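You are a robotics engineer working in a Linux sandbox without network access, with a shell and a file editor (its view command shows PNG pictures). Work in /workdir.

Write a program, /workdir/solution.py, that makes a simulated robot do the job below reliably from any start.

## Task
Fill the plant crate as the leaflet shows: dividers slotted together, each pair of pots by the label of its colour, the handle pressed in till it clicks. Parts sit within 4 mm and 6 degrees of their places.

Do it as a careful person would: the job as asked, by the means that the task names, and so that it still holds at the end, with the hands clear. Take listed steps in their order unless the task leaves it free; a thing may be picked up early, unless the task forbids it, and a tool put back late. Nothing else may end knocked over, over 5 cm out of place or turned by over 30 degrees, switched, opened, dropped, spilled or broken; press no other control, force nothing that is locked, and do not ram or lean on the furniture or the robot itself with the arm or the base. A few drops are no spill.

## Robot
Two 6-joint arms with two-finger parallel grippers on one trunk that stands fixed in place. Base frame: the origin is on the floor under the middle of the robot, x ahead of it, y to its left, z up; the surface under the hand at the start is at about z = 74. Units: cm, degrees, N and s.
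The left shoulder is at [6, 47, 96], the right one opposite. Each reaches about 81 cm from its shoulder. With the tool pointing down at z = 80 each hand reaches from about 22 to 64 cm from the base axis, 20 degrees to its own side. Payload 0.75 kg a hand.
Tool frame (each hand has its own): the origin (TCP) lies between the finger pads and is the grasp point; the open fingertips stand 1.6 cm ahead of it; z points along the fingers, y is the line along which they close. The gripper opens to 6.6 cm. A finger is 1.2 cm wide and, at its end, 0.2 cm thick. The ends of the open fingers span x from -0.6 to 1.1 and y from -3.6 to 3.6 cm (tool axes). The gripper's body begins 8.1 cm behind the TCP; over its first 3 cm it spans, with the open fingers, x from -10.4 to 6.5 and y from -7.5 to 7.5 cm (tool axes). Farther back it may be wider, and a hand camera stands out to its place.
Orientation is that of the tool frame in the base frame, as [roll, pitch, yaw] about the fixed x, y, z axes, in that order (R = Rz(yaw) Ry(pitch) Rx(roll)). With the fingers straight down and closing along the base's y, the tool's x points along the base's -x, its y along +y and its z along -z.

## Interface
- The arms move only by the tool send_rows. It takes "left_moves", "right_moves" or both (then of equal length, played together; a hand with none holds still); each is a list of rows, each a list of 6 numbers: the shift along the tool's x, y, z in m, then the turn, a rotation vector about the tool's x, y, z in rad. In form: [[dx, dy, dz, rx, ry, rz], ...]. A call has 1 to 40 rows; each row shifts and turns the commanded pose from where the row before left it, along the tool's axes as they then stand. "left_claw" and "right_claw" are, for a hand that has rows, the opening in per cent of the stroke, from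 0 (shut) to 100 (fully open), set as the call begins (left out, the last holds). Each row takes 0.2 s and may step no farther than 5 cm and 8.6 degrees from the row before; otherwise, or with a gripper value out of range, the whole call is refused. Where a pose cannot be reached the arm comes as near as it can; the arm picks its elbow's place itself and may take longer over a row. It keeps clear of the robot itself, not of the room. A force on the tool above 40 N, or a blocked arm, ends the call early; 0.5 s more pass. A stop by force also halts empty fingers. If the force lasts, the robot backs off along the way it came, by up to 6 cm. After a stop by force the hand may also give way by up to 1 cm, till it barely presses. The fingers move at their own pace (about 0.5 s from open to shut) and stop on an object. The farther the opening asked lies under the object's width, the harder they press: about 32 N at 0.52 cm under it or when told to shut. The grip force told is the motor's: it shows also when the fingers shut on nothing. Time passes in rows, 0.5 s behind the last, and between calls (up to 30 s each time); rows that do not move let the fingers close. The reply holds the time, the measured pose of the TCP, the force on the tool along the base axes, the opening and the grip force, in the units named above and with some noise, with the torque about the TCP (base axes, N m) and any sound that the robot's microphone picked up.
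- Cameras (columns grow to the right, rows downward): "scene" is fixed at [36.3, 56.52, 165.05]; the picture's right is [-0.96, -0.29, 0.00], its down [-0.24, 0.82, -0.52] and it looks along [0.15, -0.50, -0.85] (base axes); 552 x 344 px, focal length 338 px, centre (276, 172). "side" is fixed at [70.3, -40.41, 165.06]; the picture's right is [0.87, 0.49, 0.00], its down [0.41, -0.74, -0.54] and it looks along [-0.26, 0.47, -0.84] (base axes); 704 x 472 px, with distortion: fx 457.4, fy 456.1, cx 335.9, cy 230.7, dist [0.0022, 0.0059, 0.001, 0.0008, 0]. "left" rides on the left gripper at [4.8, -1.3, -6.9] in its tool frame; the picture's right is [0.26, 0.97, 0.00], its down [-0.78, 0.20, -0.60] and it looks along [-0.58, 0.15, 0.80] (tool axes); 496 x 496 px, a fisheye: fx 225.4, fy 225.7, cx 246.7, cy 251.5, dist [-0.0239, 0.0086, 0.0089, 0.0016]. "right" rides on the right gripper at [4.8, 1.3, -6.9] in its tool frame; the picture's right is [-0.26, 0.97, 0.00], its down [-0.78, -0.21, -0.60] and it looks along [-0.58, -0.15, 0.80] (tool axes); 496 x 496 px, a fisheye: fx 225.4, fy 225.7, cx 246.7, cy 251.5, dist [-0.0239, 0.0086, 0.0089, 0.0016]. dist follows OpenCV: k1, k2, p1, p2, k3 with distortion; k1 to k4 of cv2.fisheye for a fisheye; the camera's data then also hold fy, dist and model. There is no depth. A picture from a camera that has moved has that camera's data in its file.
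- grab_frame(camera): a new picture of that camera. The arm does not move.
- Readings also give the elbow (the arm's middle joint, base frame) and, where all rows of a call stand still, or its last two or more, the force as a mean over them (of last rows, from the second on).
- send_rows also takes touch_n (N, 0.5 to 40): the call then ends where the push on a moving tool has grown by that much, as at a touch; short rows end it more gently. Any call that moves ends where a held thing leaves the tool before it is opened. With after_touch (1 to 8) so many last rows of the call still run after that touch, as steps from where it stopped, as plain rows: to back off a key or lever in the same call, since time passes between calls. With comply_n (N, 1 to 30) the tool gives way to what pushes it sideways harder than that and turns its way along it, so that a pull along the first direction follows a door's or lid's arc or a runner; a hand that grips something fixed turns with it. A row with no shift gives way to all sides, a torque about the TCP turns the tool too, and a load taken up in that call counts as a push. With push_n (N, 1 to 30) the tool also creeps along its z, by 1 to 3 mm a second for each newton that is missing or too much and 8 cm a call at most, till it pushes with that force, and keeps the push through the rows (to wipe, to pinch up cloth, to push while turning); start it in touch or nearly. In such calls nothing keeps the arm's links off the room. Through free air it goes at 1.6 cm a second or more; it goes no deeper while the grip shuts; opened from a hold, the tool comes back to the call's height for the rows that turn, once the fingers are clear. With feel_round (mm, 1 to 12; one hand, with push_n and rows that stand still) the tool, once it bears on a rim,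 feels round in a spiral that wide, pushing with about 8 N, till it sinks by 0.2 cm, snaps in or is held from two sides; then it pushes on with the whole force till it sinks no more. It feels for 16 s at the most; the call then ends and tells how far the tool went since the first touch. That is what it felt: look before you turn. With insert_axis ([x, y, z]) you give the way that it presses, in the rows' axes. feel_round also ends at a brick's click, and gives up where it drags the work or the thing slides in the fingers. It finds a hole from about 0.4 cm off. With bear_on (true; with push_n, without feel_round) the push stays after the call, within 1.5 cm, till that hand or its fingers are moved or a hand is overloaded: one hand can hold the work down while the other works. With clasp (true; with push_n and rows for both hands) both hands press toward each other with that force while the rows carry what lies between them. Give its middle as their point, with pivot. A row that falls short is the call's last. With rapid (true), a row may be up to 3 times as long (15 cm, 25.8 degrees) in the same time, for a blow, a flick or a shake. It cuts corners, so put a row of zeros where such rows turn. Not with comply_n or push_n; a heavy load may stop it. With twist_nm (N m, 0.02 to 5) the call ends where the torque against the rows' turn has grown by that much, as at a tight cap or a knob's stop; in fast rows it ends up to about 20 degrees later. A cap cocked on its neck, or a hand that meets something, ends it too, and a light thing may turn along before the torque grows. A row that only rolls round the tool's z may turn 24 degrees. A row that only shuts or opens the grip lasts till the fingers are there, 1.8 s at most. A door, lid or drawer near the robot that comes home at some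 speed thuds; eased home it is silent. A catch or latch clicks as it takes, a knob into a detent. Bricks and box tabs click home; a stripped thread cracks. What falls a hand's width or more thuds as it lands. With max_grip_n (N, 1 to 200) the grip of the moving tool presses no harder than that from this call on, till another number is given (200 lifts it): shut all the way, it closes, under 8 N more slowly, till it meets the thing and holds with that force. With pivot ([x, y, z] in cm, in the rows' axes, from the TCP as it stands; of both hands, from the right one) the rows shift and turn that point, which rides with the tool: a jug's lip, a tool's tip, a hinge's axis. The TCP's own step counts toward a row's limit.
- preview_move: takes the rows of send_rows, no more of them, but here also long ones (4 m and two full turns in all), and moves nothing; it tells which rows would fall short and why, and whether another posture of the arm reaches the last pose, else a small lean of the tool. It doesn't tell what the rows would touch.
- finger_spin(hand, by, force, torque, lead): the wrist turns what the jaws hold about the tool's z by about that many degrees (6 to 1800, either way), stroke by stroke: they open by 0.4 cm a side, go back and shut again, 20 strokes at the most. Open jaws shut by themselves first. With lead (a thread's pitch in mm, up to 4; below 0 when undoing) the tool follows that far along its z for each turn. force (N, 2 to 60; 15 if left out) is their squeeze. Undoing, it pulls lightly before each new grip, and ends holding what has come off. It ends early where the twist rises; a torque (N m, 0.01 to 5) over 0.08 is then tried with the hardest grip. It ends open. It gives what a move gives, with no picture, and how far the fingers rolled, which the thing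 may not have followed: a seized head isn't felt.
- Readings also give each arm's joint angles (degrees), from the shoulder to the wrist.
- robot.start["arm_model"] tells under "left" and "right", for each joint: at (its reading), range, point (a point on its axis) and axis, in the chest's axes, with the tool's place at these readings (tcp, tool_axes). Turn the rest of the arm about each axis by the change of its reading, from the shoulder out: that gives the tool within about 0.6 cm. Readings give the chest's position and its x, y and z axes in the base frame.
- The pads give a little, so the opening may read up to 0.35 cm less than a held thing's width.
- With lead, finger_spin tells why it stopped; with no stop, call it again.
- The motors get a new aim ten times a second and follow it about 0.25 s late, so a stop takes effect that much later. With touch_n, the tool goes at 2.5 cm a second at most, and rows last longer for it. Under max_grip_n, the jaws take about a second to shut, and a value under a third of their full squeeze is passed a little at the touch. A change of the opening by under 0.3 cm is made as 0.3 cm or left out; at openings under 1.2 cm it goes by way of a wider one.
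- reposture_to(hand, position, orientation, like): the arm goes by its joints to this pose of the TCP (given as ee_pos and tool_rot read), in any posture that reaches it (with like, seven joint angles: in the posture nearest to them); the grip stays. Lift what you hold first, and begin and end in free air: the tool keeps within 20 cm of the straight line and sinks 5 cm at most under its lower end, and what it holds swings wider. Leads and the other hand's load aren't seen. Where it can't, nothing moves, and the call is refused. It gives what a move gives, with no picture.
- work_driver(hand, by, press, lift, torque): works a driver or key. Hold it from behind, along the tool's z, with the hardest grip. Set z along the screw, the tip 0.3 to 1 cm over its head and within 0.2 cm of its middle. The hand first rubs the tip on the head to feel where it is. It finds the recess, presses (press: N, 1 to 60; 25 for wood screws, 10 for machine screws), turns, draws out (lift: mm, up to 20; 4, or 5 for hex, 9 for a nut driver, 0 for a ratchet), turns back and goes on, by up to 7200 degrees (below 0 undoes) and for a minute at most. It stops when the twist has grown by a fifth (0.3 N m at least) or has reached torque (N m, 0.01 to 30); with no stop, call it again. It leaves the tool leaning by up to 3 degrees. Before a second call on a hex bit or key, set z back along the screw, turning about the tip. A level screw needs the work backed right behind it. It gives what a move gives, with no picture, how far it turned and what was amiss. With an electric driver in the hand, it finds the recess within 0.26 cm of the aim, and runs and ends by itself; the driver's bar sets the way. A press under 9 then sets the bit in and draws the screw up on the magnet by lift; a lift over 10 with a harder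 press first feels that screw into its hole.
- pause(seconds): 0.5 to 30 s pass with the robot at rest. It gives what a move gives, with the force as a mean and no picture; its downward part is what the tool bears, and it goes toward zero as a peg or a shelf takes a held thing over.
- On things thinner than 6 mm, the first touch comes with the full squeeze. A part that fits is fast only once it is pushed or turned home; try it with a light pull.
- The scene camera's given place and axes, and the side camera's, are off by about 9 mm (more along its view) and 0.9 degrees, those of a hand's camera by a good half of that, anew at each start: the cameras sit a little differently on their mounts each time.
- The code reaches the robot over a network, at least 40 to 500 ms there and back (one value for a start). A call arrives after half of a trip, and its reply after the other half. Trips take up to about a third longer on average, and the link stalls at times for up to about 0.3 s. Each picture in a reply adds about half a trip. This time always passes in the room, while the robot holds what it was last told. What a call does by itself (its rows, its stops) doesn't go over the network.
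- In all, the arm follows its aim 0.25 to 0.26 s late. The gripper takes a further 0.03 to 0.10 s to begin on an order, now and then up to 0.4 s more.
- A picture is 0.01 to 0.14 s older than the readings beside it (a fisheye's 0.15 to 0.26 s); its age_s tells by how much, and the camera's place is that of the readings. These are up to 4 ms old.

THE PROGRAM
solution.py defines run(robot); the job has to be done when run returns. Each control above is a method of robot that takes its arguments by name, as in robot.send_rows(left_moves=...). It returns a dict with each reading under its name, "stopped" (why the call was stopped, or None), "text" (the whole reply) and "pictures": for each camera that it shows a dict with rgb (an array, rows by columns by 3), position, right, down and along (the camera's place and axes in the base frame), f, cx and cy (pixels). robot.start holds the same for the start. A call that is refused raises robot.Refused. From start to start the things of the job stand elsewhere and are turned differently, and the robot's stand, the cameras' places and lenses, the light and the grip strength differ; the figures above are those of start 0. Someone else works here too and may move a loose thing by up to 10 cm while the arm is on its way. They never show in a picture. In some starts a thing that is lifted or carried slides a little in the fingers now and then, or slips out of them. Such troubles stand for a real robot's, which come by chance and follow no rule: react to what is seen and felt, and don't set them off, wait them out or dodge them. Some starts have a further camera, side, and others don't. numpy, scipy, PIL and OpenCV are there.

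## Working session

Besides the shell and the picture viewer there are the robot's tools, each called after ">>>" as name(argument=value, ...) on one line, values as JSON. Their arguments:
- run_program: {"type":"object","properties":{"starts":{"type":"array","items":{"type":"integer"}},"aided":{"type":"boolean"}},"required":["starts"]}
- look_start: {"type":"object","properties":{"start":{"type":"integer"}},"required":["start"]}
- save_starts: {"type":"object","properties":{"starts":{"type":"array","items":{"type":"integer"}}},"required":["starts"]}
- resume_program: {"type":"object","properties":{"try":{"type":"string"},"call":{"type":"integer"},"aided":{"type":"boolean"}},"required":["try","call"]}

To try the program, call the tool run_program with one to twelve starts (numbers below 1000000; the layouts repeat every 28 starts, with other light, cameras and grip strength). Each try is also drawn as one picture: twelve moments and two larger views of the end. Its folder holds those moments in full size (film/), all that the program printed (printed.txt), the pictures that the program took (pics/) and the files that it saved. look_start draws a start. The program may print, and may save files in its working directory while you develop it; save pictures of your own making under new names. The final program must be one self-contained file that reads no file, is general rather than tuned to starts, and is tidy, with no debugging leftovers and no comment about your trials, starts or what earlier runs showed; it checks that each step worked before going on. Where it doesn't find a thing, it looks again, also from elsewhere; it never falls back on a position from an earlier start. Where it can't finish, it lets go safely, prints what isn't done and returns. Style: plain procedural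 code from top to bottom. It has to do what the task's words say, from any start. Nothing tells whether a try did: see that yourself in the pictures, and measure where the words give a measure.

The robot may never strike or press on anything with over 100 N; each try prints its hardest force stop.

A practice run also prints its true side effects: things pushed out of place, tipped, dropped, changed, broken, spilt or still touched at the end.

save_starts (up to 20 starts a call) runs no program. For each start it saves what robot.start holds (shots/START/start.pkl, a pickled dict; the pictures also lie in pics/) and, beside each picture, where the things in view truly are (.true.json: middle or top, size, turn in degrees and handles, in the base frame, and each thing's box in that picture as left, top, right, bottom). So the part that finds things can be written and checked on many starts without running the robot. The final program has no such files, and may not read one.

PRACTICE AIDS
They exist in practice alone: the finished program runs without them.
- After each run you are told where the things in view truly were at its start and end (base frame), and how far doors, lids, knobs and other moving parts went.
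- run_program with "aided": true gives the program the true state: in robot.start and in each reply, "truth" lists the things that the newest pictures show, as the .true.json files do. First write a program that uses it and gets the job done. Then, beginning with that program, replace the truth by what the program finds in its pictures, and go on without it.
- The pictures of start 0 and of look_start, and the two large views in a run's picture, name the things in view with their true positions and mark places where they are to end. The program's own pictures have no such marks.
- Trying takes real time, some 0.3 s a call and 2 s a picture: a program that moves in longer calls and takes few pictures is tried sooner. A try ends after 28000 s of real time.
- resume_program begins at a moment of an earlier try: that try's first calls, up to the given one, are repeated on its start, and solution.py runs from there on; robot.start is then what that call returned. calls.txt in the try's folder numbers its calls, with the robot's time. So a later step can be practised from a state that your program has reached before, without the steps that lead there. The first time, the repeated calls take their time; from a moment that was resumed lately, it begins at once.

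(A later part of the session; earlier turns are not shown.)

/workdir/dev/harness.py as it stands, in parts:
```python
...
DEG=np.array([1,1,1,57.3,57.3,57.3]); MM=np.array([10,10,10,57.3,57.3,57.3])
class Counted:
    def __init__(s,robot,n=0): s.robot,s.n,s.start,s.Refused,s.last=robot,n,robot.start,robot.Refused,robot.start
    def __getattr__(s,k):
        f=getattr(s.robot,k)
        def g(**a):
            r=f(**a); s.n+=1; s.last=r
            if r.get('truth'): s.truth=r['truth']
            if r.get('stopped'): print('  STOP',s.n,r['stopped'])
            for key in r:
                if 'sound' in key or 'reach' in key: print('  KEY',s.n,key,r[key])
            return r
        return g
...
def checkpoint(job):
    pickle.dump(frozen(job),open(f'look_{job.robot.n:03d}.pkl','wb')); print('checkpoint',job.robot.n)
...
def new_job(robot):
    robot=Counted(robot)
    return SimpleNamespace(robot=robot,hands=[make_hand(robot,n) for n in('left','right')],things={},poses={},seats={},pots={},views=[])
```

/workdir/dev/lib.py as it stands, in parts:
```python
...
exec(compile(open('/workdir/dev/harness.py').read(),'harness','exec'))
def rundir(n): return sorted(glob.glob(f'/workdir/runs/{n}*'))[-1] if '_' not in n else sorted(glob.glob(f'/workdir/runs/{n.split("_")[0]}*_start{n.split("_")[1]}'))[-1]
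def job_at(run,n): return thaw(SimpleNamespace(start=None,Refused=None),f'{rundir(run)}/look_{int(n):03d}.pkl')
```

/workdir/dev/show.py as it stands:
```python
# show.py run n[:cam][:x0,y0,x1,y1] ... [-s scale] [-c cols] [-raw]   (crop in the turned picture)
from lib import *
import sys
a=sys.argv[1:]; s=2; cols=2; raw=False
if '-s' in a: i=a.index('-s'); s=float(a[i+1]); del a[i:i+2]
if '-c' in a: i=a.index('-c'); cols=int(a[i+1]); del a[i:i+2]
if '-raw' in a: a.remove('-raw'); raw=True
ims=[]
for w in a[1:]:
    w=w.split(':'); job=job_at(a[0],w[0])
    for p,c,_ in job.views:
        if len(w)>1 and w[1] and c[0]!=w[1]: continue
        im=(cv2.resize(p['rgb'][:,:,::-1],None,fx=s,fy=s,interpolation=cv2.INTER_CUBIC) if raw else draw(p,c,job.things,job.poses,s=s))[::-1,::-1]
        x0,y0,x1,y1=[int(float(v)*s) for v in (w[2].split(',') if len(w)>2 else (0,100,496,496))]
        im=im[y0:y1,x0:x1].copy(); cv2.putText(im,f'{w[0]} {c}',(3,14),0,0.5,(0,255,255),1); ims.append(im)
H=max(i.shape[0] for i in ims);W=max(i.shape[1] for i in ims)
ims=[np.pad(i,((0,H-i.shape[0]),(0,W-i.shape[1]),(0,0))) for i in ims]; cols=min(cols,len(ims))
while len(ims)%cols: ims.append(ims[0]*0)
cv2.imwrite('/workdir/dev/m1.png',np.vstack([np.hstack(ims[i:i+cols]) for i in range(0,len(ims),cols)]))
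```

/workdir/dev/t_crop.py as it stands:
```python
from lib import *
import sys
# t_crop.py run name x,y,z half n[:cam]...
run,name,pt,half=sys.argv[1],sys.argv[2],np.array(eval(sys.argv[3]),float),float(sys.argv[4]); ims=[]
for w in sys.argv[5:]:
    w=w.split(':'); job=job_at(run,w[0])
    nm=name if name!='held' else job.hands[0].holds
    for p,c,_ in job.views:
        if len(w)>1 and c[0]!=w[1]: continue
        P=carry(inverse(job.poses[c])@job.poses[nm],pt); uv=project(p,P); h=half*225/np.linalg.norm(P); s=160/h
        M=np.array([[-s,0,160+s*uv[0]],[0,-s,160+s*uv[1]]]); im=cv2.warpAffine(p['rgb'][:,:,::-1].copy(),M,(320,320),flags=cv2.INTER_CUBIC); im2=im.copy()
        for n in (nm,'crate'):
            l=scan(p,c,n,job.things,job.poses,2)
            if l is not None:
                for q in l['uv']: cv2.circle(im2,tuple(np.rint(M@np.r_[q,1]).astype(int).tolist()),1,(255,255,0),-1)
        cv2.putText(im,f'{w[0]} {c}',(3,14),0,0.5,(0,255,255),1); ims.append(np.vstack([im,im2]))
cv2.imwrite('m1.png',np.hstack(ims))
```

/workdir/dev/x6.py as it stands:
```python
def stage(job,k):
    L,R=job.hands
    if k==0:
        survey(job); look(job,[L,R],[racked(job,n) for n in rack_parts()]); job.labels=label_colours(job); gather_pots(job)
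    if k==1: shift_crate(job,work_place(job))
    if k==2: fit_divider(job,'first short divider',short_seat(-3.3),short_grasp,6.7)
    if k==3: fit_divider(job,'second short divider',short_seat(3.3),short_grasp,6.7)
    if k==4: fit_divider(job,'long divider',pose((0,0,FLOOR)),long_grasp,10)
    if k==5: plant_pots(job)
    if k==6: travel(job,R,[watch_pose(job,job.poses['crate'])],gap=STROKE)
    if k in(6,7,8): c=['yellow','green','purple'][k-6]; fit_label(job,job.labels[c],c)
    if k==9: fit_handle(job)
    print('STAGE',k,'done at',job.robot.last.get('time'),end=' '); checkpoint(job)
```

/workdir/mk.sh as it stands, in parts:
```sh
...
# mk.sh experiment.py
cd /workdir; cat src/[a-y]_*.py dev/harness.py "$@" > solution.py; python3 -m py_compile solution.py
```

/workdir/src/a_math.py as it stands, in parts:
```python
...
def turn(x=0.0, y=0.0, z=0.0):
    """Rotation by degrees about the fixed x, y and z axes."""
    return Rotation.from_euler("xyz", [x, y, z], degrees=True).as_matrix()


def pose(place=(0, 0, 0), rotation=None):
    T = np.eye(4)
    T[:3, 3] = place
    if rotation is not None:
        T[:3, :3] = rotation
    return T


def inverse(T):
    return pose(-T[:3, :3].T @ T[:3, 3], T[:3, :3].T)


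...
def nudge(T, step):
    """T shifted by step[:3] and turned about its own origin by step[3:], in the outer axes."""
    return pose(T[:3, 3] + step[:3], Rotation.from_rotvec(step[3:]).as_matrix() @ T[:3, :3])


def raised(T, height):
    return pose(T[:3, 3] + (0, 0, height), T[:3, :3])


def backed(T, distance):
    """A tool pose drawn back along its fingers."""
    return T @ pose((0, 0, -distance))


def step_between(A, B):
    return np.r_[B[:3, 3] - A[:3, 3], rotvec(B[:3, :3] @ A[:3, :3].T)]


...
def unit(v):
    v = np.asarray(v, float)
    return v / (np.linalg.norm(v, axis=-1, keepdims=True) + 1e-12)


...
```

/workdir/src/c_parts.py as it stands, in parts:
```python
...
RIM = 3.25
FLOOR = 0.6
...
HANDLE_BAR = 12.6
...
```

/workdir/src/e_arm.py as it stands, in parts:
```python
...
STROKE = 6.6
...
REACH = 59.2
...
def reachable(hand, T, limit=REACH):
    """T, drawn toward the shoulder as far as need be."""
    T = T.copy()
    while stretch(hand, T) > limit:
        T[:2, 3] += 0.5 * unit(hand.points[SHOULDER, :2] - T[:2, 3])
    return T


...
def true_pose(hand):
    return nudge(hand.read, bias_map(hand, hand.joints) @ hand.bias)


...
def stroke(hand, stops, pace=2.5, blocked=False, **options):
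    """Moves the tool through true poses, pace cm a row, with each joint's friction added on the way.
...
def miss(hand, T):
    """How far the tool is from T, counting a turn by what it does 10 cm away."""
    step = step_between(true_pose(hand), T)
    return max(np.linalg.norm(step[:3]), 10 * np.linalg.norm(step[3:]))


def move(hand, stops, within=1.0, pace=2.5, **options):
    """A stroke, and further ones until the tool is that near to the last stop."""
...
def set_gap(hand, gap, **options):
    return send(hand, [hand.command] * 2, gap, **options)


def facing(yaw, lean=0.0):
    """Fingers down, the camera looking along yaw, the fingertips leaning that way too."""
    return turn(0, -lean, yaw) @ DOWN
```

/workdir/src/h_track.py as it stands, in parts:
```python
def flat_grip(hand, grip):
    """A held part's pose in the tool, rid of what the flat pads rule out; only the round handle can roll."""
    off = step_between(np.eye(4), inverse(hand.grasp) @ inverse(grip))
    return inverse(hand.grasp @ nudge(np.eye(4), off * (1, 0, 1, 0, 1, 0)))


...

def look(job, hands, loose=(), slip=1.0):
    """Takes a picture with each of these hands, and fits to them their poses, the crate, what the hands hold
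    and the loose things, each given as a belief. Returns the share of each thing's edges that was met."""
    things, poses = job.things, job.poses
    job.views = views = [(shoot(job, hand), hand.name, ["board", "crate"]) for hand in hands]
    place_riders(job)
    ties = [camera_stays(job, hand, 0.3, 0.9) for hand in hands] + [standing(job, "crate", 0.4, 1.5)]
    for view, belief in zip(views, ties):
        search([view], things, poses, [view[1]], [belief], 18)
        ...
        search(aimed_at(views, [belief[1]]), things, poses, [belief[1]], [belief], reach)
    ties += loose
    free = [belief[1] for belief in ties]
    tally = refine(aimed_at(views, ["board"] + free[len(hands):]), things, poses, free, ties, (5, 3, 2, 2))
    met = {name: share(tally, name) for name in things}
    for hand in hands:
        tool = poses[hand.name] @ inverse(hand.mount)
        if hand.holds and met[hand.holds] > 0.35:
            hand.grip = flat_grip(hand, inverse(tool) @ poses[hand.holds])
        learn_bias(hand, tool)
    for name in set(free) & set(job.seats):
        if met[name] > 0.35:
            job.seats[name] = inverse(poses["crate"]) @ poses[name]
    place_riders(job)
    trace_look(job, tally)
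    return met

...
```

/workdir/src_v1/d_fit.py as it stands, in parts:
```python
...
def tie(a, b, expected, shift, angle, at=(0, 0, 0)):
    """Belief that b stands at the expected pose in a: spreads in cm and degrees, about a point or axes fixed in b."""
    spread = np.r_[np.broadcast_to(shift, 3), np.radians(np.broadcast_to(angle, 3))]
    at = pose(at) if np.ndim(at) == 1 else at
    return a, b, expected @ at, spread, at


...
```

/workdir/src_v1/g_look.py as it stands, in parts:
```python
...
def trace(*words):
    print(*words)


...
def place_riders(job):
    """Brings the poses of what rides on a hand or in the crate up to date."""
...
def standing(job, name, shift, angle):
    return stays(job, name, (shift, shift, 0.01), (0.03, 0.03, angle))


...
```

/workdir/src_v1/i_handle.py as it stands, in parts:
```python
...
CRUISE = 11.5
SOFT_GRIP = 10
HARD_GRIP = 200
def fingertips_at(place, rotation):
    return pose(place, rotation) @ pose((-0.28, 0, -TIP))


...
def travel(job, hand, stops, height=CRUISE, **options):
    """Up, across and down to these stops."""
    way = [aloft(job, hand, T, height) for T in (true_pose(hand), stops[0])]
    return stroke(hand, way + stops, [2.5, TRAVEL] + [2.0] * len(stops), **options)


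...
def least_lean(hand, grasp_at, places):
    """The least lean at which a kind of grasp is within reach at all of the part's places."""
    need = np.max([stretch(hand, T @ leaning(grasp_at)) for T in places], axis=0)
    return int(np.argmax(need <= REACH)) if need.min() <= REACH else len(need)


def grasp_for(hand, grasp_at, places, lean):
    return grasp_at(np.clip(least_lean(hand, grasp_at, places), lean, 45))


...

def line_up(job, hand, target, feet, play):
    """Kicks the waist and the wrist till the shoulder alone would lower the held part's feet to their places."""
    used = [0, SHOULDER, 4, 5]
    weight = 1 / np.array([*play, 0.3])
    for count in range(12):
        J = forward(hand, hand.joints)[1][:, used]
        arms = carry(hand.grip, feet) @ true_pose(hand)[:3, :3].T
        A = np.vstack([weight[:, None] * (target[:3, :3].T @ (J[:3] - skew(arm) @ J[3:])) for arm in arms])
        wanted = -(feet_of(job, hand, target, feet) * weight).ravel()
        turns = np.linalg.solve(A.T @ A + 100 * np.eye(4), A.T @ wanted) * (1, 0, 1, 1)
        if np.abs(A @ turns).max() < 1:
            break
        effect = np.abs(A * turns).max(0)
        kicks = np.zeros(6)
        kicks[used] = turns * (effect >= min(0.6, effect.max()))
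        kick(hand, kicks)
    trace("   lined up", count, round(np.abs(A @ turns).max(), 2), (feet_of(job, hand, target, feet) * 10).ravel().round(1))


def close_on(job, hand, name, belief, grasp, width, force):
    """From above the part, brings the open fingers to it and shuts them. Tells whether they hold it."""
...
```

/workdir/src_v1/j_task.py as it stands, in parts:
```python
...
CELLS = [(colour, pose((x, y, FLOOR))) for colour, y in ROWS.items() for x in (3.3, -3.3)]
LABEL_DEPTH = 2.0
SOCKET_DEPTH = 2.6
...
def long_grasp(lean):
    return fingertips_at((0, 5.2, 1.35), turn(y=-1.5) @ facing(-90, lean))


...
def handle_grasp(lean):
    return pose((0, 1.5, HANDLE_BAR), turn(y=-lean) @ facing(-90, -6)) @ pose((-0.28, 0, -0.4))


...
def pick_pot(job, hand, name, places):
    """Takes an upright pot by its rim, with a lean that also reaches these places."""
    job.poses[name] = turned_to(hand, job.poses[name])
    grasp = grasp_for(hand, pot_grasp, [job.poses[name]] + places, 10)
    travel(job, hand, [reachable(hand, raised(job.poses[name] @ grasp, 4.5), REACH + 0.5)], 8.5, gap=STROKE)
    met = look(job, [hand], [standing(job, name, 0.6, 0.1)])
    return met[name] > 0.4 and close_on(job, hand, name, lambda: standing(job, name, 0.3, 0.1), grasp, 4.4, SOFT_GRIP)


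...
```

View /workdir/dev/m1.png

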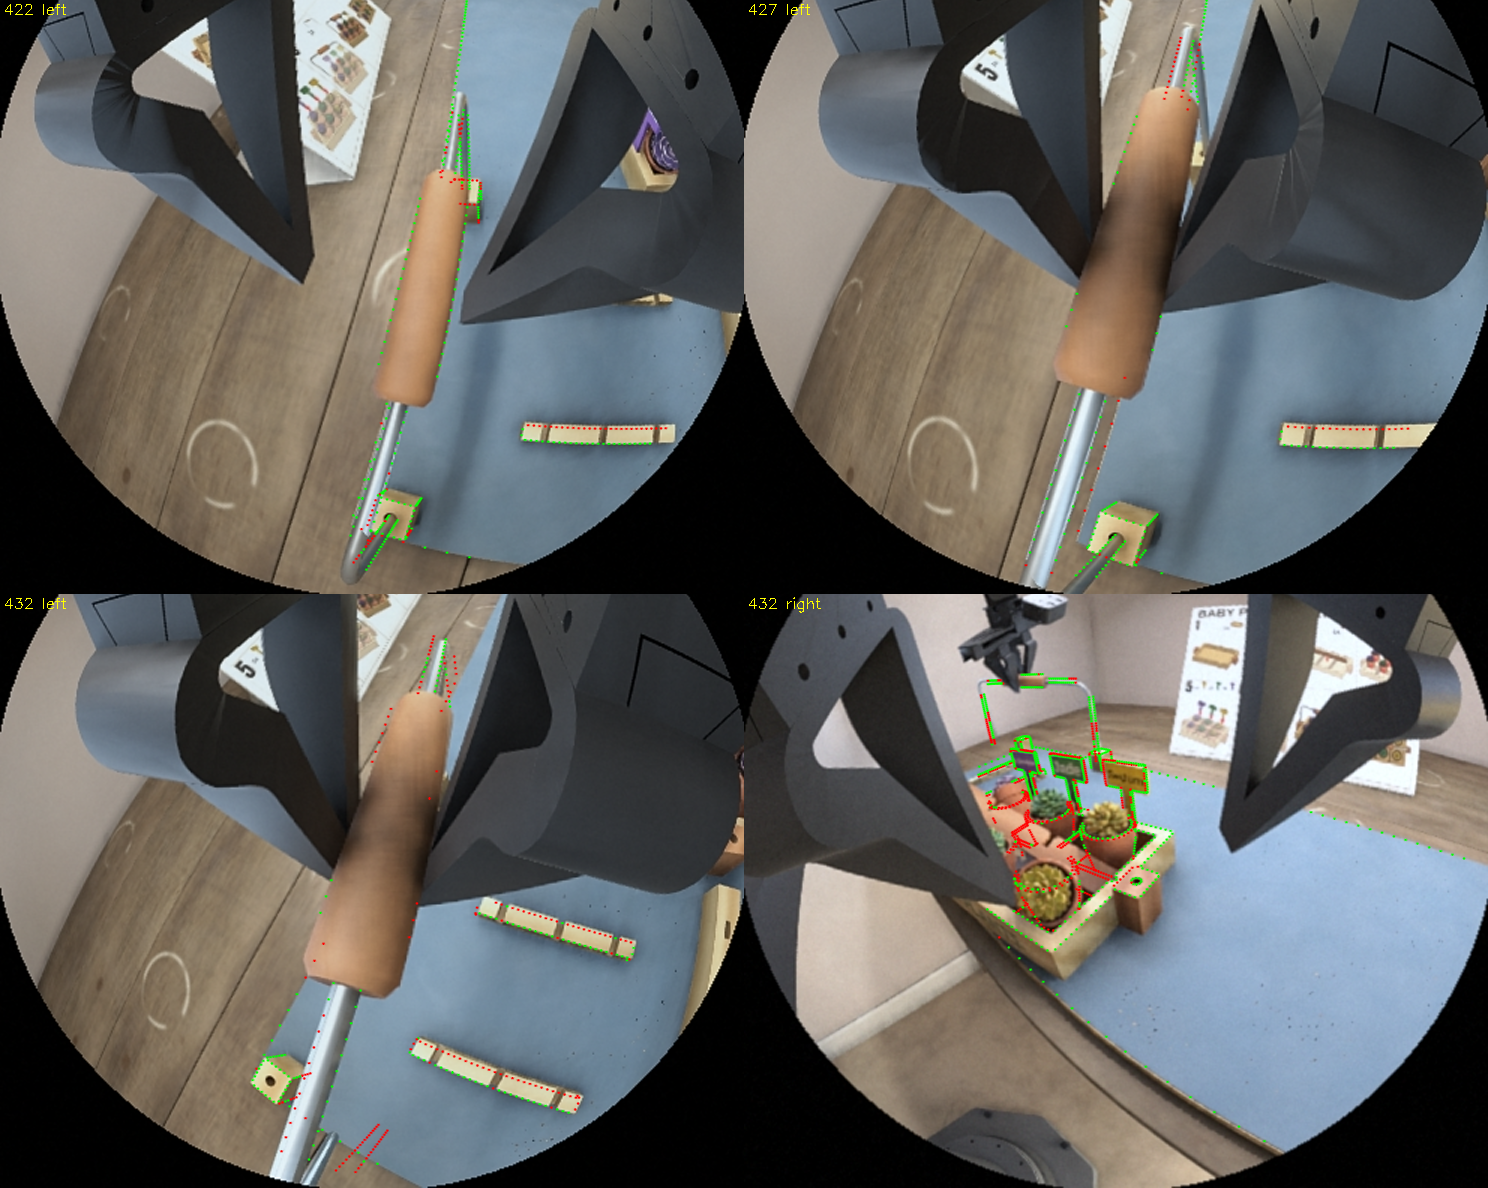

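```bash
cd /workdir; python3 - <<'EOF'
s=open('src/h_track.py').read()
a=s.index('def flat_grip(');b=s.index('def look(')
s=s[:a]+'''def note_grip(hand, grip):
    """Keeps a held part's pose in the tool, rid of what the flat pads rule out; only the round handle can roll."""
    rolls = hand.holds == "handle"
    off = step_between(np.eye(4), inverse(hand.grasp) @ inverse(grip)) * (1, 0, 1, rolls, 1, rolls)
    hand.grip = inverse(hand.grasp @ nudge(np.eye(4), off))


def gripped(job, hand, shift, angle):
    """Belief that a held part lies flat between the fingers, where it may have slid and swung."""
    axes, roll = inverse(hand.grip), 0.4
    if hand.holds == "handle":
        across = unit(axes[:3, 1] * (1, 0, 1))
        axes, roll = pose(axes[:3, 3], np.c_[(0, 1, 0), across, np.cross((0, 1, 0), across)]), angle
    return tie(hand.name, hand.holds, inverse(hand.mount) @ hand.grip, (shift, 0.04, shift), (roll, angle, 0.4), axes)


'''+s[b:]
s=s.replace("hand.grip = flat_grip(hand, inverse(tool) @ poses[hand.holds])","note_grip(hand, inverse(tool) @ poses[hand.holds])")
open('src/h_track.py','w').write(s)
s=open('src/i_handle.py').read()
a=s.index('def line_up(')
s=s[:a]+'''def take(job, hand, name, grasp, belief, gap, width, force, height=CRUISE, tip=np.eye(4)):
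    """Finds a part near its known place and shuts the fingers on it. Tells whether they hold it."""
    travel(job, hand, [reachable(hand, backed(job.poses[name] @ tip @ grasp, 4.5), REACH + 0.5)], height, gap=gap)
    for _ in range(2):
        if look(job, [hand], [belief(job, name)])[name] < 0.4:
            return False
        T = job.poses[name] @ tip @ grasp
        if miss(hand, backed(T, 4.5)) < 1.2:
            break
        move(hand, [backed(T, 4.5)], 0.5, 1.5)
    move(hand, [backed(T, 2.5), T], 0.3, 1.0)
    trace("   grasp miss", step_between(T, true_pose(hand)) * MM)
    set_gap(hand, 0, max_grip_n=force)
    trace("   gap", hand.gap)
    if abs(hand.gap - width) > 0.3:
        return False
    hand.holds, hand.grasp = name, grasp
    note_grip(hand, inverse(true_pose(hand)) @ job.poses[name])
    return look(job, [hand])[name] > 0.35


def let_go(job, hand, gap, back=4.5):
    """Opens the fingers and draws them back."""
    place_riders(job)
    hand.holds, hand.aim = None, hand.read
    set_gap(hand, gap)
    T = true_pose(hand)
    stroke(hand, [backed(T, 1.5), reachable(hand, backed(T, back), REACH + 0.5)], [0.8, 2.0])


def seated(job, name, shift, angle):
    return tie("crate", name, job.seats[name], shift, angle)


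'''
open('src/i_handle.py','w').write(s)
s=open('src/j_task.py').read()
s=s.replace('''    travel(job, hand, [reachable(hand, raised(job.poses[name] @ grasp, 4.5), REACH + 0.5)], 8.5, gap=STROKE)
    met = look(job, [hand], [standing(job, name, 0.6, 0.1)])
    return met[name] > 0.4 and close_on(job, hand, name, lambda: standing(job, name, 0.3, 0.1), grasp, 4.4, SOFT_GRIP)
''','''    return take(job, hand, name, grasp, lambda job, name: standing(job, name, 0.6, 0.1), STROKE, 4.4, SOFT_GRIP, 8.5)
''')
s=s.replace("turn(y=-lean) @ facing(-90, -6)) @","turn(y=-lean) @ facing(-90, lean / 3)) @").replace("pose((0, 1.5, HANDLE_BAR)","pose((0, 0, HANDLE_BAR)")
s=s.replace("fingertips_at((0, 5.2, 1.35), turn(y=-1.5) @ facing(-90, lean))","fingertips_at((0, 5.2, 1.35), facing(-90, lean))")
s=s.replace("LABEL_DEPTH = 2.0","LABEL_DEPTH = RIM - FLOOR")
open('src/j_task.py','w').write(s)
s=open('dev/harness.py').read()
s=s.replace("if 'sound' in key or 'reach' in key: print('  KEY',s.n,key,r[key])","if not key.startswith(('left_','right_','chest')) and key not in ('time','text','stopped','pictures','truth'): print('  KEY',s.n,key,str(r[key])[:150])")
open('dev/harness.py','w').write(s)
EOF
cat > dev/x10.py <<'EOF'
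def run(robot):
    job=new_job(robot); L,R=job.hands
    stage(job,0); stage(job,1)
    name='handle'; mouth=pose((0,0,3.85))
    grasp=grasp_for(L,handle_grasp,[raised(job.poses[name],4.2),job.poses['crate']@mouth],15)
    print('lean',least_lean(L,handle_grasp,[raised(job.poses[name],4.2)]),least_lean(L,handle_grasp,[job.poses['crate']@mouth]))
    print(take(job,L,name,grasp,racked,4.5,1.7,HARD_GRIP))
    stroke(L,[raised(true_pose(L),4.2)],0.7); print(job.robot.last['left_contact_force'])
    look(job,[L])
    travel(job,L,[job.poses['crate']@raised(mouth,2.5)@inverse(L.grip)])
    look(job,[L,R],slip=2)
    C=job.poses['crate']
    for p,yaw,lean in (((-12,-12,14),15,35),((-4,-24,10),70,40),((-9,-19,14),50,25)):
        stroke(R,[reachable(R,C@pose(p,facing(yaw,lean)))]); look(job,[L,R])
    checkpoint(job)
EOF
./mk.sh dev/x6.py dev/x10.py; cd dev; cat t_reach.py | head -20
```

```text
from lib import *
for s in (4,3,22,11,14,0,16,1,21,7,12):
    job=new_job(SimpleNamespace(start=start(s),Refused=None)); L,R=job.hands; tr=truth(s)
    b=[t for t in tr if 'board' in t['name']][0]['centre']; B=pose((b[0],b[1],75.2)); job.poses={'board':B,'crate':B@pose((4.5,0,0))}
    t0=time.time(); W=work_place(job); rk={n:B@p for n,(f,p) in rack_parts().items()}
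    out=[]; jl=[]
    def chk(h,g,places,first):
        l=max(first,least_lean(h,g,places))
        for T in places:
            q=h.joints
            for f in np.linspace(0.1,1,10): q=joints_for(h,nudge(h.read,f*step_between(h.read,T@g(l))),q)
            jl.append(np.degrees(q)); 
            if np.abs(step_between(forward(h,q)[0],T@g(l))).max()>0.02: print('  FAIL',g.__name__,l,T[:3,3],np.degrees(q))
        return l
    out=[chk(L,wall_grasp,[job.poses['crate'],W],0),chk(L,short_grasp,[rk['first short divider'],W@short_seat(-3.3)],4),chk(L,long_grasp,[rk['long divider'],W@pose((0,0,FLOOR))],4)]
    out+=[chk(L,label_grasp,[rk[f'label {k}'],W@label_seat(c)],16) for k,c in((2,'yellow'),(3,'green'),(1,'purple'))]
    out+=[chk(R,pot_grasp,[turned_to(R,W@CELLS[k][1])],10) for k in(0,1,2)]
    jl=np.array(jl)
    print(s,b[:2],'W',W[:2,3],round(heading(W)),'leans',out,'J4',jl[:,3].min().round(),jl[:,3].max().round(),'J5',jl[:,4].min().round(),jl[:,4].max().round(),'J6',jl[:,5].min().round(),jl[:,5].max().round(),'J2',jl[:,1].max().round(),round(time.time()-t0,1))
print(np.degrees(L.limits).T)
```

>>> run_program(starts=[3,21], aided=true)

```text
start 3: the program ran to its end; ended at 64 s after 41 calls; force stops 0; side effects: crate handle is still touched; picture: runs/025_start3/film.png
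truly, at the start (base frame, cm): short divider middle [49.5, 28.3, 76.8], turned -90.0 degrees; short divider middle [53.5, 28.3, 76.8], turned -90.0 degrees; long divider middle [57.5, 28.3, 76.8], turned -90.0 degrees; potted purple pup middle [56.5, -28.7, 78.3], turned -90.0 degrees; potted purple pup middle [62.9, -42.1, 78.3], turned -112.0 degrees; purple label middle [41.5, 20.8, 79.8], turned -90.0 degrees; potted green pup middle [51.1, -38.3, 78.3], turned -12.0 degrees; potted green pup middle [64.3, -29.1, 78.3], turned -67.0 degrees; green label middle [41.5, 35.8, 79.8], turned -90.0 degrees; potted yellow pup middle [41.5, -32.5, 78.3], turned 58.0 degrees; potted yellow pup middle [40.2, -20.9, 78.3], turned -131.0 degrees; yellow label middle [41.5, 28.3, 79.8], turned -90.0 degrees; crate handle middle [65.3, 28.3, 82.4], turned -90.0 degrees; blue potting board middle [52.5, -0.2, 76.1], turned -90.0 degrees; plant crate middle [57.0, -0.2, 77.1], turned -90.0 degrees
truly, at the end (base frame, cm): short divider middle [49.5, 28.3, 76.8], turned -90.0 degrees; short divider middle [53.5, 28.3, 76.8], turned -90.0 degrees; long divider middle [57.5, 28.3, 76.8], turned -90.0 degrees; potted purple pup middle [56.5, -28.7, 78.3], turned -90.0 degrees; potted purple pup middle [62.9, -42.1, 78.3], turned -112.0 degrees; purple label middle [41.5, 20.8, 79.8], turned -90.0 degrees; potted green pup middle [51.1, -38.3, 78.3], turned -12.0 degrees; potted green pup middle [64.3, -29.1, 78.3], turned -67.0 degrees; green label middle [41.5, 35.8, 79.8], turned -90.0 degrees; potted yellow pup middle [41.5, -32.5, 78.3], turned 58.0 degrees; potted yellow pup middle [40.2, -20.9, 78.3], turned -131.0 degrees; yellow label middle [41.5, 28.3, 79.8],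 turned -90.0 degrees; crate handle middle [43.2, 2.1, 88.3], turned -78.0 degrees; plant crate middle [43.2, 1.9, 77.1], turned -78.0 degrees; blue potting board middle [52.5, -0.2, 76.1], turned -90.0 degrees
10.4  -41.86  -0.  ] 1.0 [78.  0.  0.]
pot 5 [-12.24 -20.67   0.  ] 1.0 [ 0.  0. 87.]
  KEY 11 right joints allow a turn about the tool's z of [140.0, -210.0]
  KEY 12 taken 
  look 12 r:board 87/91 r:crate 210/248
  pot? [-11. -33.] 0.66 0.88 [-11.15 -32.29   2.2 ] 1.0
pot 6 [-11.15 -32.29  -0.  ] 1.0 [ 0.  0. 94.]
STAGE 0 done at None checkpoint 12
  KEY 13 right joints allow a turn about the tool's z of [210.0, -130.0]
  KEY 14 left joints allow a turn about the tool's z of [120.0, -220.0]
  KEY 15 taken 
  look 15 l:board 13/14 l:crate 236/246
  KEY 16 left joints allow a turn about the tool's z of [120.0, -220.0]
  KEY 17 left joints allow a turn about the tool's z of [120.0, -220.0]
   gap 1.04
  KEY 18 left joints allow a turn about the tool's z of [140.0, -200.0]
  KEY 19 left joints allow a turn about the tool's z of [140.0, -200.0]
  KEY 20 left joints allow a turn about the tool's z of [140.0, -200.0]
  KEY 21 taken 
  KEY 22 taken 
  look 22 l:board 42/48 l:crate 254/263 r:board 174/222 r:crate 183/224
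crate at [ 0.09  0.21  0.    0.    0.   -0.23]
STAGE 1 done at None checkpoint 22
lean 13 8
  KEY 23 left joints allow a turn about the tool's z of [100.0, -240.0]
  KEY 24 taken 
  look 24 l:board 153/203 l:handl 111/134
  KEY 25 left joints allow a turn about the tool's z of [100.0, -240.0]
   grasp miss [ 0.26 -0.68  1.04 -0.26 -0.15 -0.13]
  KEY 26 left joints allow a turn about the tool's z of [100.0, -240.0]
   gap 1.81
  KEY 27 taken 
  look 27 l:board 69/94 l:handl 59/74
True
  KEY 28 left joints allow a turn about the tool's z of [100.0, -240.0]
[17.6, -5.1, 0.7]
  KEY 29 taken 
  look 29 l:board 98/147 l:handl 53/73
  KEY 30 left joints allow a turn about the tool's z of [150.0, -190.0]
  KEY 31 taken 
  KEY 32 taken 
  look 32 l:board 69/82 l:crate 143/174 l:handl 57/75 r:board 166/222 r:crate 186/225 r:handl 89/106
  KEY 33 right joints allow a turn about the tool's z of [100.0, -240.0]
  KEY 34 taken 
  KEY 35 taken 
  look 35 l:board 67/82 l:crate 146/172 l:handl 50/74 r:board 146/151 r:crate 257/303 r:handl 57/89
  KEY 36 right joints allow a turn about the tool's z of [280.0, -70.0]
  KEY 37 taken 
  KEY 38 taken 
  look 38 l:board 70/82 l:crate 146/172 l:handl 50/73 r:board 171/231 r:crate 177/251 r:handl 149/177
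  KEY 39 right joints allow a turn about the tool's z of [210.0, -130.0]
  KEY 40 taken 
  KEY 41 taken 
  look 41 l:board 70/82 l:crate 144/175 l:handl 53/74 r:board 160/216 r:crate 189/227 r:handl 86/105
checkpoint 41

start 21: the program ran to its end; ended at 101 s after 64 calls; force stops 0; side effects: crate handle is still touched; picture: runs/025_start21/film.png
truly, at the start (base frame, cm): short divider middle [39.5, 28.3, 76.8], turned -90.0 degrees; short divider middle [43.5, 28.3, 76.8], turned -90.0 degrees; long divider middle [47.5, 28.3, 76.8], turned -90.0 degrees; potted purple pup middle [47.2, -37.5, 78.3], turned -51.0 degrees; potted purple pup middle [28.7, -30.5, 78.3], turned 93.0 degrees; purple label middle [31.5, 20.8, 79.8], turned -90.0 degrees; potted green pup middle [28.6, -2.1, 78.3], turned -116.0 degrees; potted green pup middle [57.4, -31.8, 78.3], turned -50.0 degrees; green label middle [31.5, 35.8, 79.8], turned -90.0 degrees; potted yellow pup middle [39.4, -32.3, 78.3], turned -118.0 degrees; potted yellow pup middle [30.6, -9.4, 78.3], turned 113.0 degrees; yellow label middle [31.5, 28.3, 79.8], turned -90.0 degrees; crate handle middle [55.3, 28.3, 82.4], turned -90.0 degrees; blue potting board middle [42.5, -0.2, 76.1], turned -90.0 degrees; plant crate middle [47.0, -0.2, 77.1], turned -90.0 degrees
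truly, at the end (base frame, cm): short divider middle [39.5, 28.3, 76.8], turned -90.0 degrees; short divider middle [43.5, 28.3, 76.8], turned -90.0 degrees; long divider middle [47.5, 28.3, 76.8], turned -90.0 degrees; potted purple pup middle [47.2, -37.5, 78.3], turned -51.0 degrees; potted purple pup middle [28.7, -30.5, 78.3], turned 93.0 degrees; purple label middle [31.5, 20.8, 79.8], turned -90.0 degrees; potted green pup middle [33.6, -18.3, 78.3], turned -132.0 degrees; potted green pup middle [57.4, -31.8, 78.3], turned -50.0 degrees; green label middle [31.5, 35.8, 79.8], turned -90.0 degrees; potted yellow pup middle [39.4, -32.3, 78.3], turned -118.0 degrees; potted yellow pup middle [42.6, -19.2, 78.3], turned 94.0 degrees; yellow label middle [31.5, 28.3, 79.8], turned -90.0 degrees; crate handle middle [37.8, 1.4, 88.1], turned -91.0 degrees; plant crate middle [37.6, 1.4, 77.1], turned -90.0 degrees; blue potting board middle [42.5, -0.2, 76.1], turned -90.0 degrees; crate leaflet middle [76.0, -1.7, 87.3], turned -83.0 degrees
a turn about the tool's z of [170.0, -170.0]
  KEY 34 right joints allow a turn about the tool's z of [170.0, -170.0]
  KEY 35 taken 
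  look 35 r:board 18/18 r:crate 84/120 r:pot 73/80
  KEY 36 right joints allow a turn about the tool's z of [170.0, -180.0]
  KEY 37 left joints allow a turn about the tool's z of [130.0, -210.0]
  KEY 38 taken 
  look 38 l:board 18/18 l:crate 198/211
  KEY 39 left joints allow a turn about the tool's z of [130.0, -210.0]
  KEY 40 left joints allow a turn about the tool's z of [130.0, -210.0]
   gap 1.07
  KEY 41 left joints allow a turn about the tool's z of [140.0, -200.0]
  KEY 42 left joints allow a turn about the tool's z of [140.0, -200.0]
  KEY 43 left joints allow a turn about the tool's z of [140.0, -200.0]
  KEY 44 taken 
  KEY 45 taken 
  look 45 l:board 25/26 l:crate 194/205 r:board 95/104 r:crate 148/224
crate at [ 0.49  0.1   0.   -0.   -0.   -0.12]
STAGE 1 done at None checkpoint 45
lean 0 0
  KEY 46 left joints allow a turn about the tool's z of [100.0, -240.0]
  KEY 47 taken 
  look 47 l:board 170/225 l:handl 129/156
  KEY 48 left joints allow a turn about the tool's z of [100.0, -240.0]
   grasp miss [ 0.01 -0.03 -0.73  0.07  0.23  0.01]
  KEY 49 left joints allow a turn about the tool's z of [100.0, -240.0]
   gap 1.66
  KEY 50 taken 
  look 50 l:board 85/119 l:handl 13/42
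False
  KEY 51 left joints allow a turn about the tool's z of [100.0, -240.0]
[12.5, -5.5, 0.9]
  KEY 52 taken 
  look 52 l:board 128/173 l:crate 5/5 l:handl 34/43
  KEY 53 left joints allow a turn about the tool's z of [140.0, -200.0]
  KEY 54 taken 
  KEY 55 taken 
  look 55 l:board 73/74 l:crate 228/258 l:handl 37/47 r:board 124/136 r:crate 158/223 r:handl 86/100
  KEY 56 right joints allow a turn about the tool's z of [80.0, -270.0]
  KEY 57 taken 
  KEY 58 taken 
  look 58 l:board 73/74 l:crate 227/252 l:handl 33/43 r:board 156/184 r:crate 239/304 r:handl 52/86
  KEY 59 right joints allow a turn about the tool's z of [110.0, -230.0]
  KEY 60 taken 
  KEY 61 taken 
  look 61 l:board 72/73 l:crate 243/257 l:handl 36/46 r:board 135/192 r:crate 128/241 r:handl 140/171
  KEY 62 right hand out of reach, approached as far as the arm can row 4 (row 4: joint 4 at its end (1 is at the shoulder); short by 0.6 cm and 2.0 degrees)
  KEY 62 right joints allow a turn about the tool's z of [0.0, -340.0]
  KEY 63 taken 
  KEY 64 taken 
  look 64 l:board 73/73 l:crate 245/259 l:handl 36/46 r:board 149/167 r:crate 139/225 r:handl 76/101
checkpoint 64
```

```bash
cd /workdir; for s in 3 21; do grep -v 'pot?\|^pot' runs/025_start$s/printed.txt | cut -c1-170 | tail -22; done
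```

```text
True
  KEY 28 left joints allow a turn about the tool's z of [100.0, -240.0]
[17.6, -5.1, 0.7]
  KEY 29 taken 
  look 29 l:board 98/147 l:handl 53/73
  KEY 30 left joints allow a turn about the tool's z of [150.0, -190.0]
  KEY 31 taken 
  KEY 32 taken 
  look 32 l:board 69/82 l:crate 143/174 l:handl 57/75 r:board 166/222 r:crate 186/225 r:handl 89/106
  KEY 33 right joints allow a turn about the tool's z of [100.0, -240.0]
  KEY 34 taken 
  KEY 35 taken 
  look 35 l:board 67/82 l:crate 146/172 l:handl 50/74 r:board 146/151 r:crate 257/303 r:handl 57/89
  KEY 36 right joints allow a turn about the tool's z of [280.0, -70.0]
  KEY 37 taken 
  KEY 38 taken 
  look 38 l:board 70/82 l:crate 146/172 l:handl 50/73 r:board 171/231 r:crate 177/251 r:handl 149/177
  KEY 39 right joints allow a turn about the tool's z of [210.0, -130.0]
  KEY 40 taken 
  KEY 41 taken 
  look 41 l:board 70/82 l:crate 144/175 l:handl 53/74 r:board 160/216 r:crate 189/227 r:handl 86/105
checkpoint 41
  KEY 51 left joints allow a turn about the tool's z of [100.0, -240.0]
[12.5, -5.5, 0.9]
  KEY 52 taken 
  look 52 l:board 128/173 l:crate 5/5 l:handl 34/43
  KEY 53 left joints allow a turn about the tool's z of [140.0, -200.0]
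  KEY 54 taken 
  KEY 55 taken 
  look 55 l:board 73/74 l:crate 228/258 l:handl 37/47 r:board 124/136 r:crate 158/223 r:handl 86/100
  KEY 56 right joints allow a turn about the tool's z of [80.0, -270.0]
  KEY 57 taken 
  KEY 58 taken 
  look 58 l:board 73/74 l:crate 227/252 l:handl 33/43 r:board 156/184 r:crate 239/304 r:handl 52/86
  KEY 59 right joints allow a turn about the tool's z of [110.0, -230.0]
  KEY 60 taken 
  KEY 61 taken 
  look 61 l:board 72/73 l:crate 243/257 l:handl 36/46 r:board 135/192 r:crate 128/241 r:handl 140/171
  KEY 62 right hand out of reach, approached as far as the arm can row 4 (row 4: joint 4 at its end (1 is at the shoulder); short by 0.6 cm and 2.0 degrees)
  KEY 62 right joints allow a turn about the tool's z of [0.0, -340.0]
  KEY 63 taken 
  KEY 64 taken 
  look 64 l:board 73/73 l:crate 245/259 l:handl 36/46 r:board 149/167 r:crate 139/225 r:handl 76/101
checkpoint 64
```

```bash
cd /workdir; python3 - <<'EOF'
s=open('dev/harness.py').read()
s=s.replace("if not key.startswith(('left_','right_','chest')) and key not in ('time','text','stopped','pictures','truth'): print(","if not key.startswith(('left_','right_','chest')) and 'allow a turn' not in key and key not in ('time','text','stopped','pictures','truth','taken'): print(")
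s=s.replace("class Counted:","_print=print\ndef print(*a,**k):\n    with open('log.txt','a') as f: _print(*a,**k,file=f)\nclass Counted:")
open('dev/harness.py','w').write(s)
s=open('dev/lib.py').read()
s=s.replace("def rundir","print=_print\ndef rundir")
open('dev/lib.py','w').write(s)
EOF
cd dev; python3 show.py 025_3 38 -s 1.6 -c 2; cp m1.png m2.png; python3 show.py 025_21 50:l 61:l -s 1.6 -c 2;  python3 -c "
import cv2,numpy as np
cv2.imwrite('m1.png',np.vstack([cv2.imread('m2.png'),cv2.imread('m1.png')]))"
```

```text
(no output)
```

View /workdir/dev/m1.png

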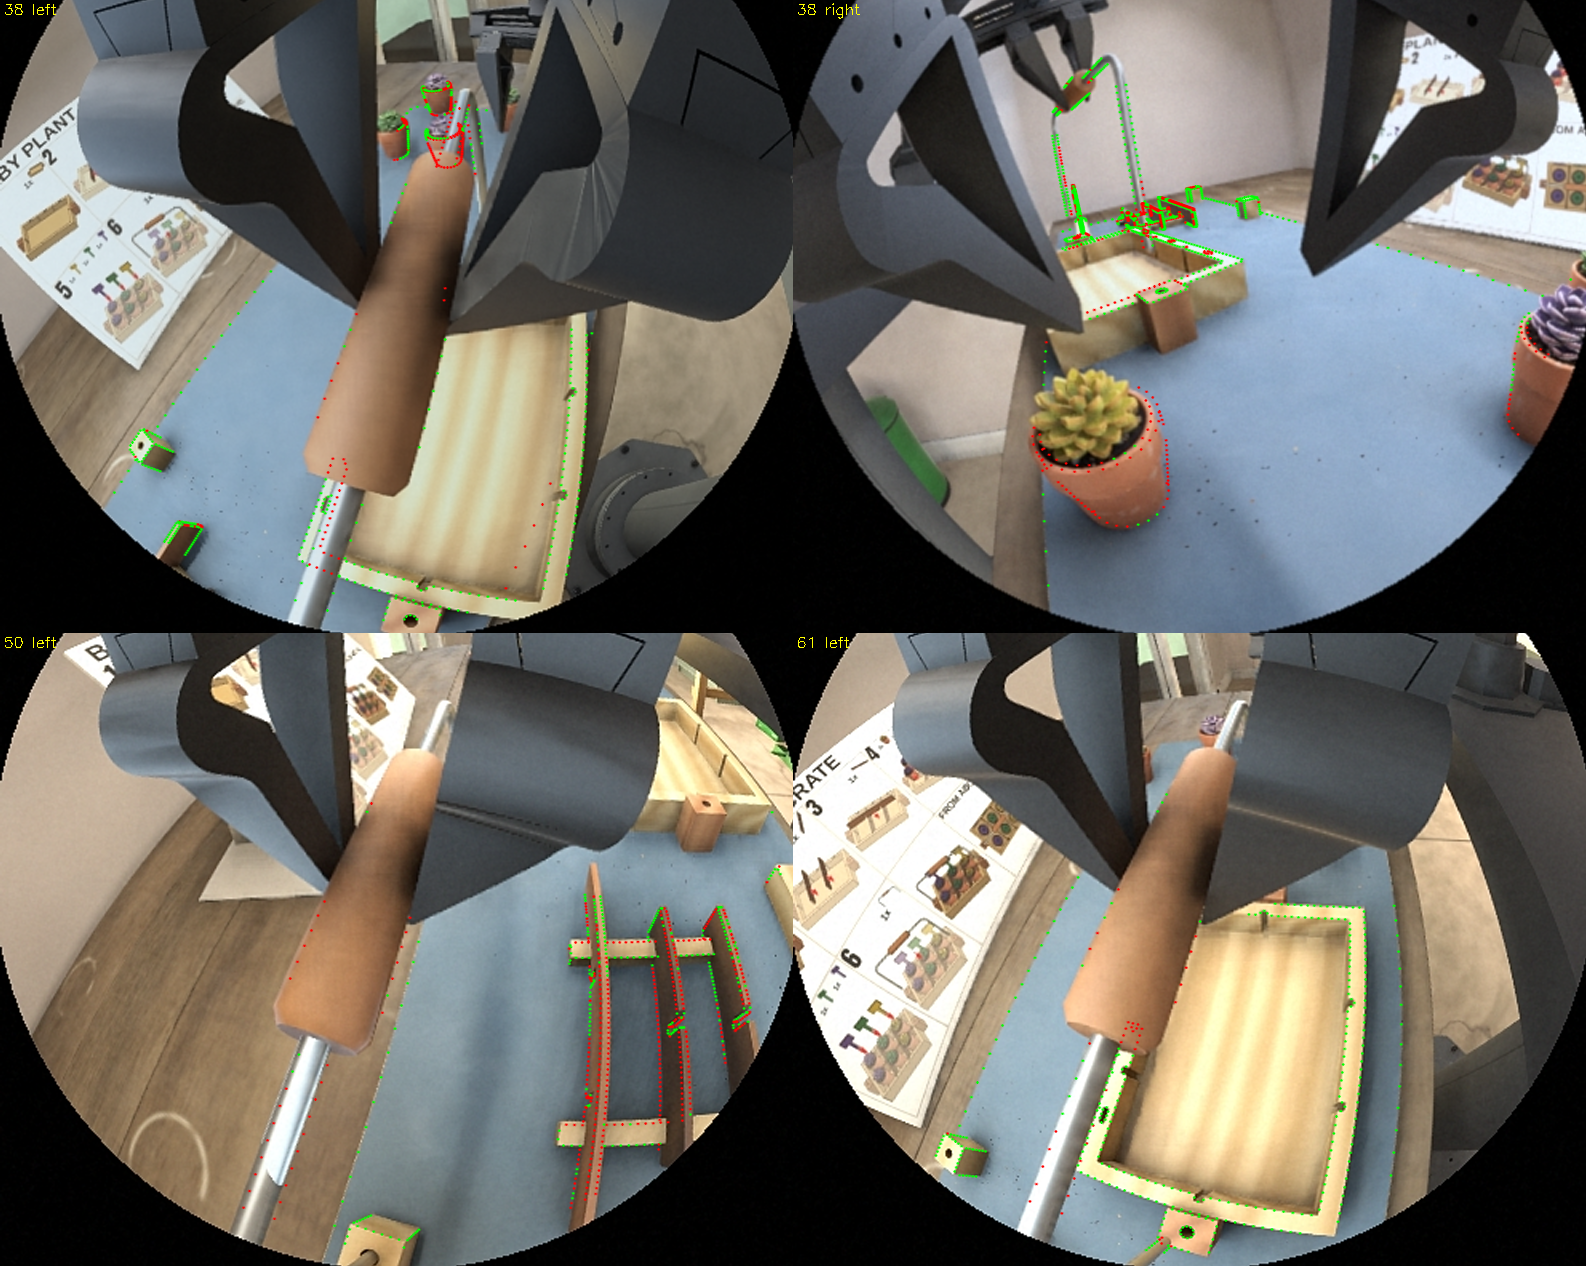

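```bash
cd /workdir/dev; python3 t_crop.py 025_21 handle 0,-11.9,0.5 2.5 55:r 58:r 61:r 64:r; cp m1.png m2.png; python3 t_crop.py 025_21 handle 0,0,7 14 58:r 61:r 47:l 55:r;  python3 -c "
import cv2,numpy as np
cv2.imwrite('m1.png',np.vstack([cv2.imread('m2.png'),cv2.imread('m1.png')]))"
```

```text
(no output)
```

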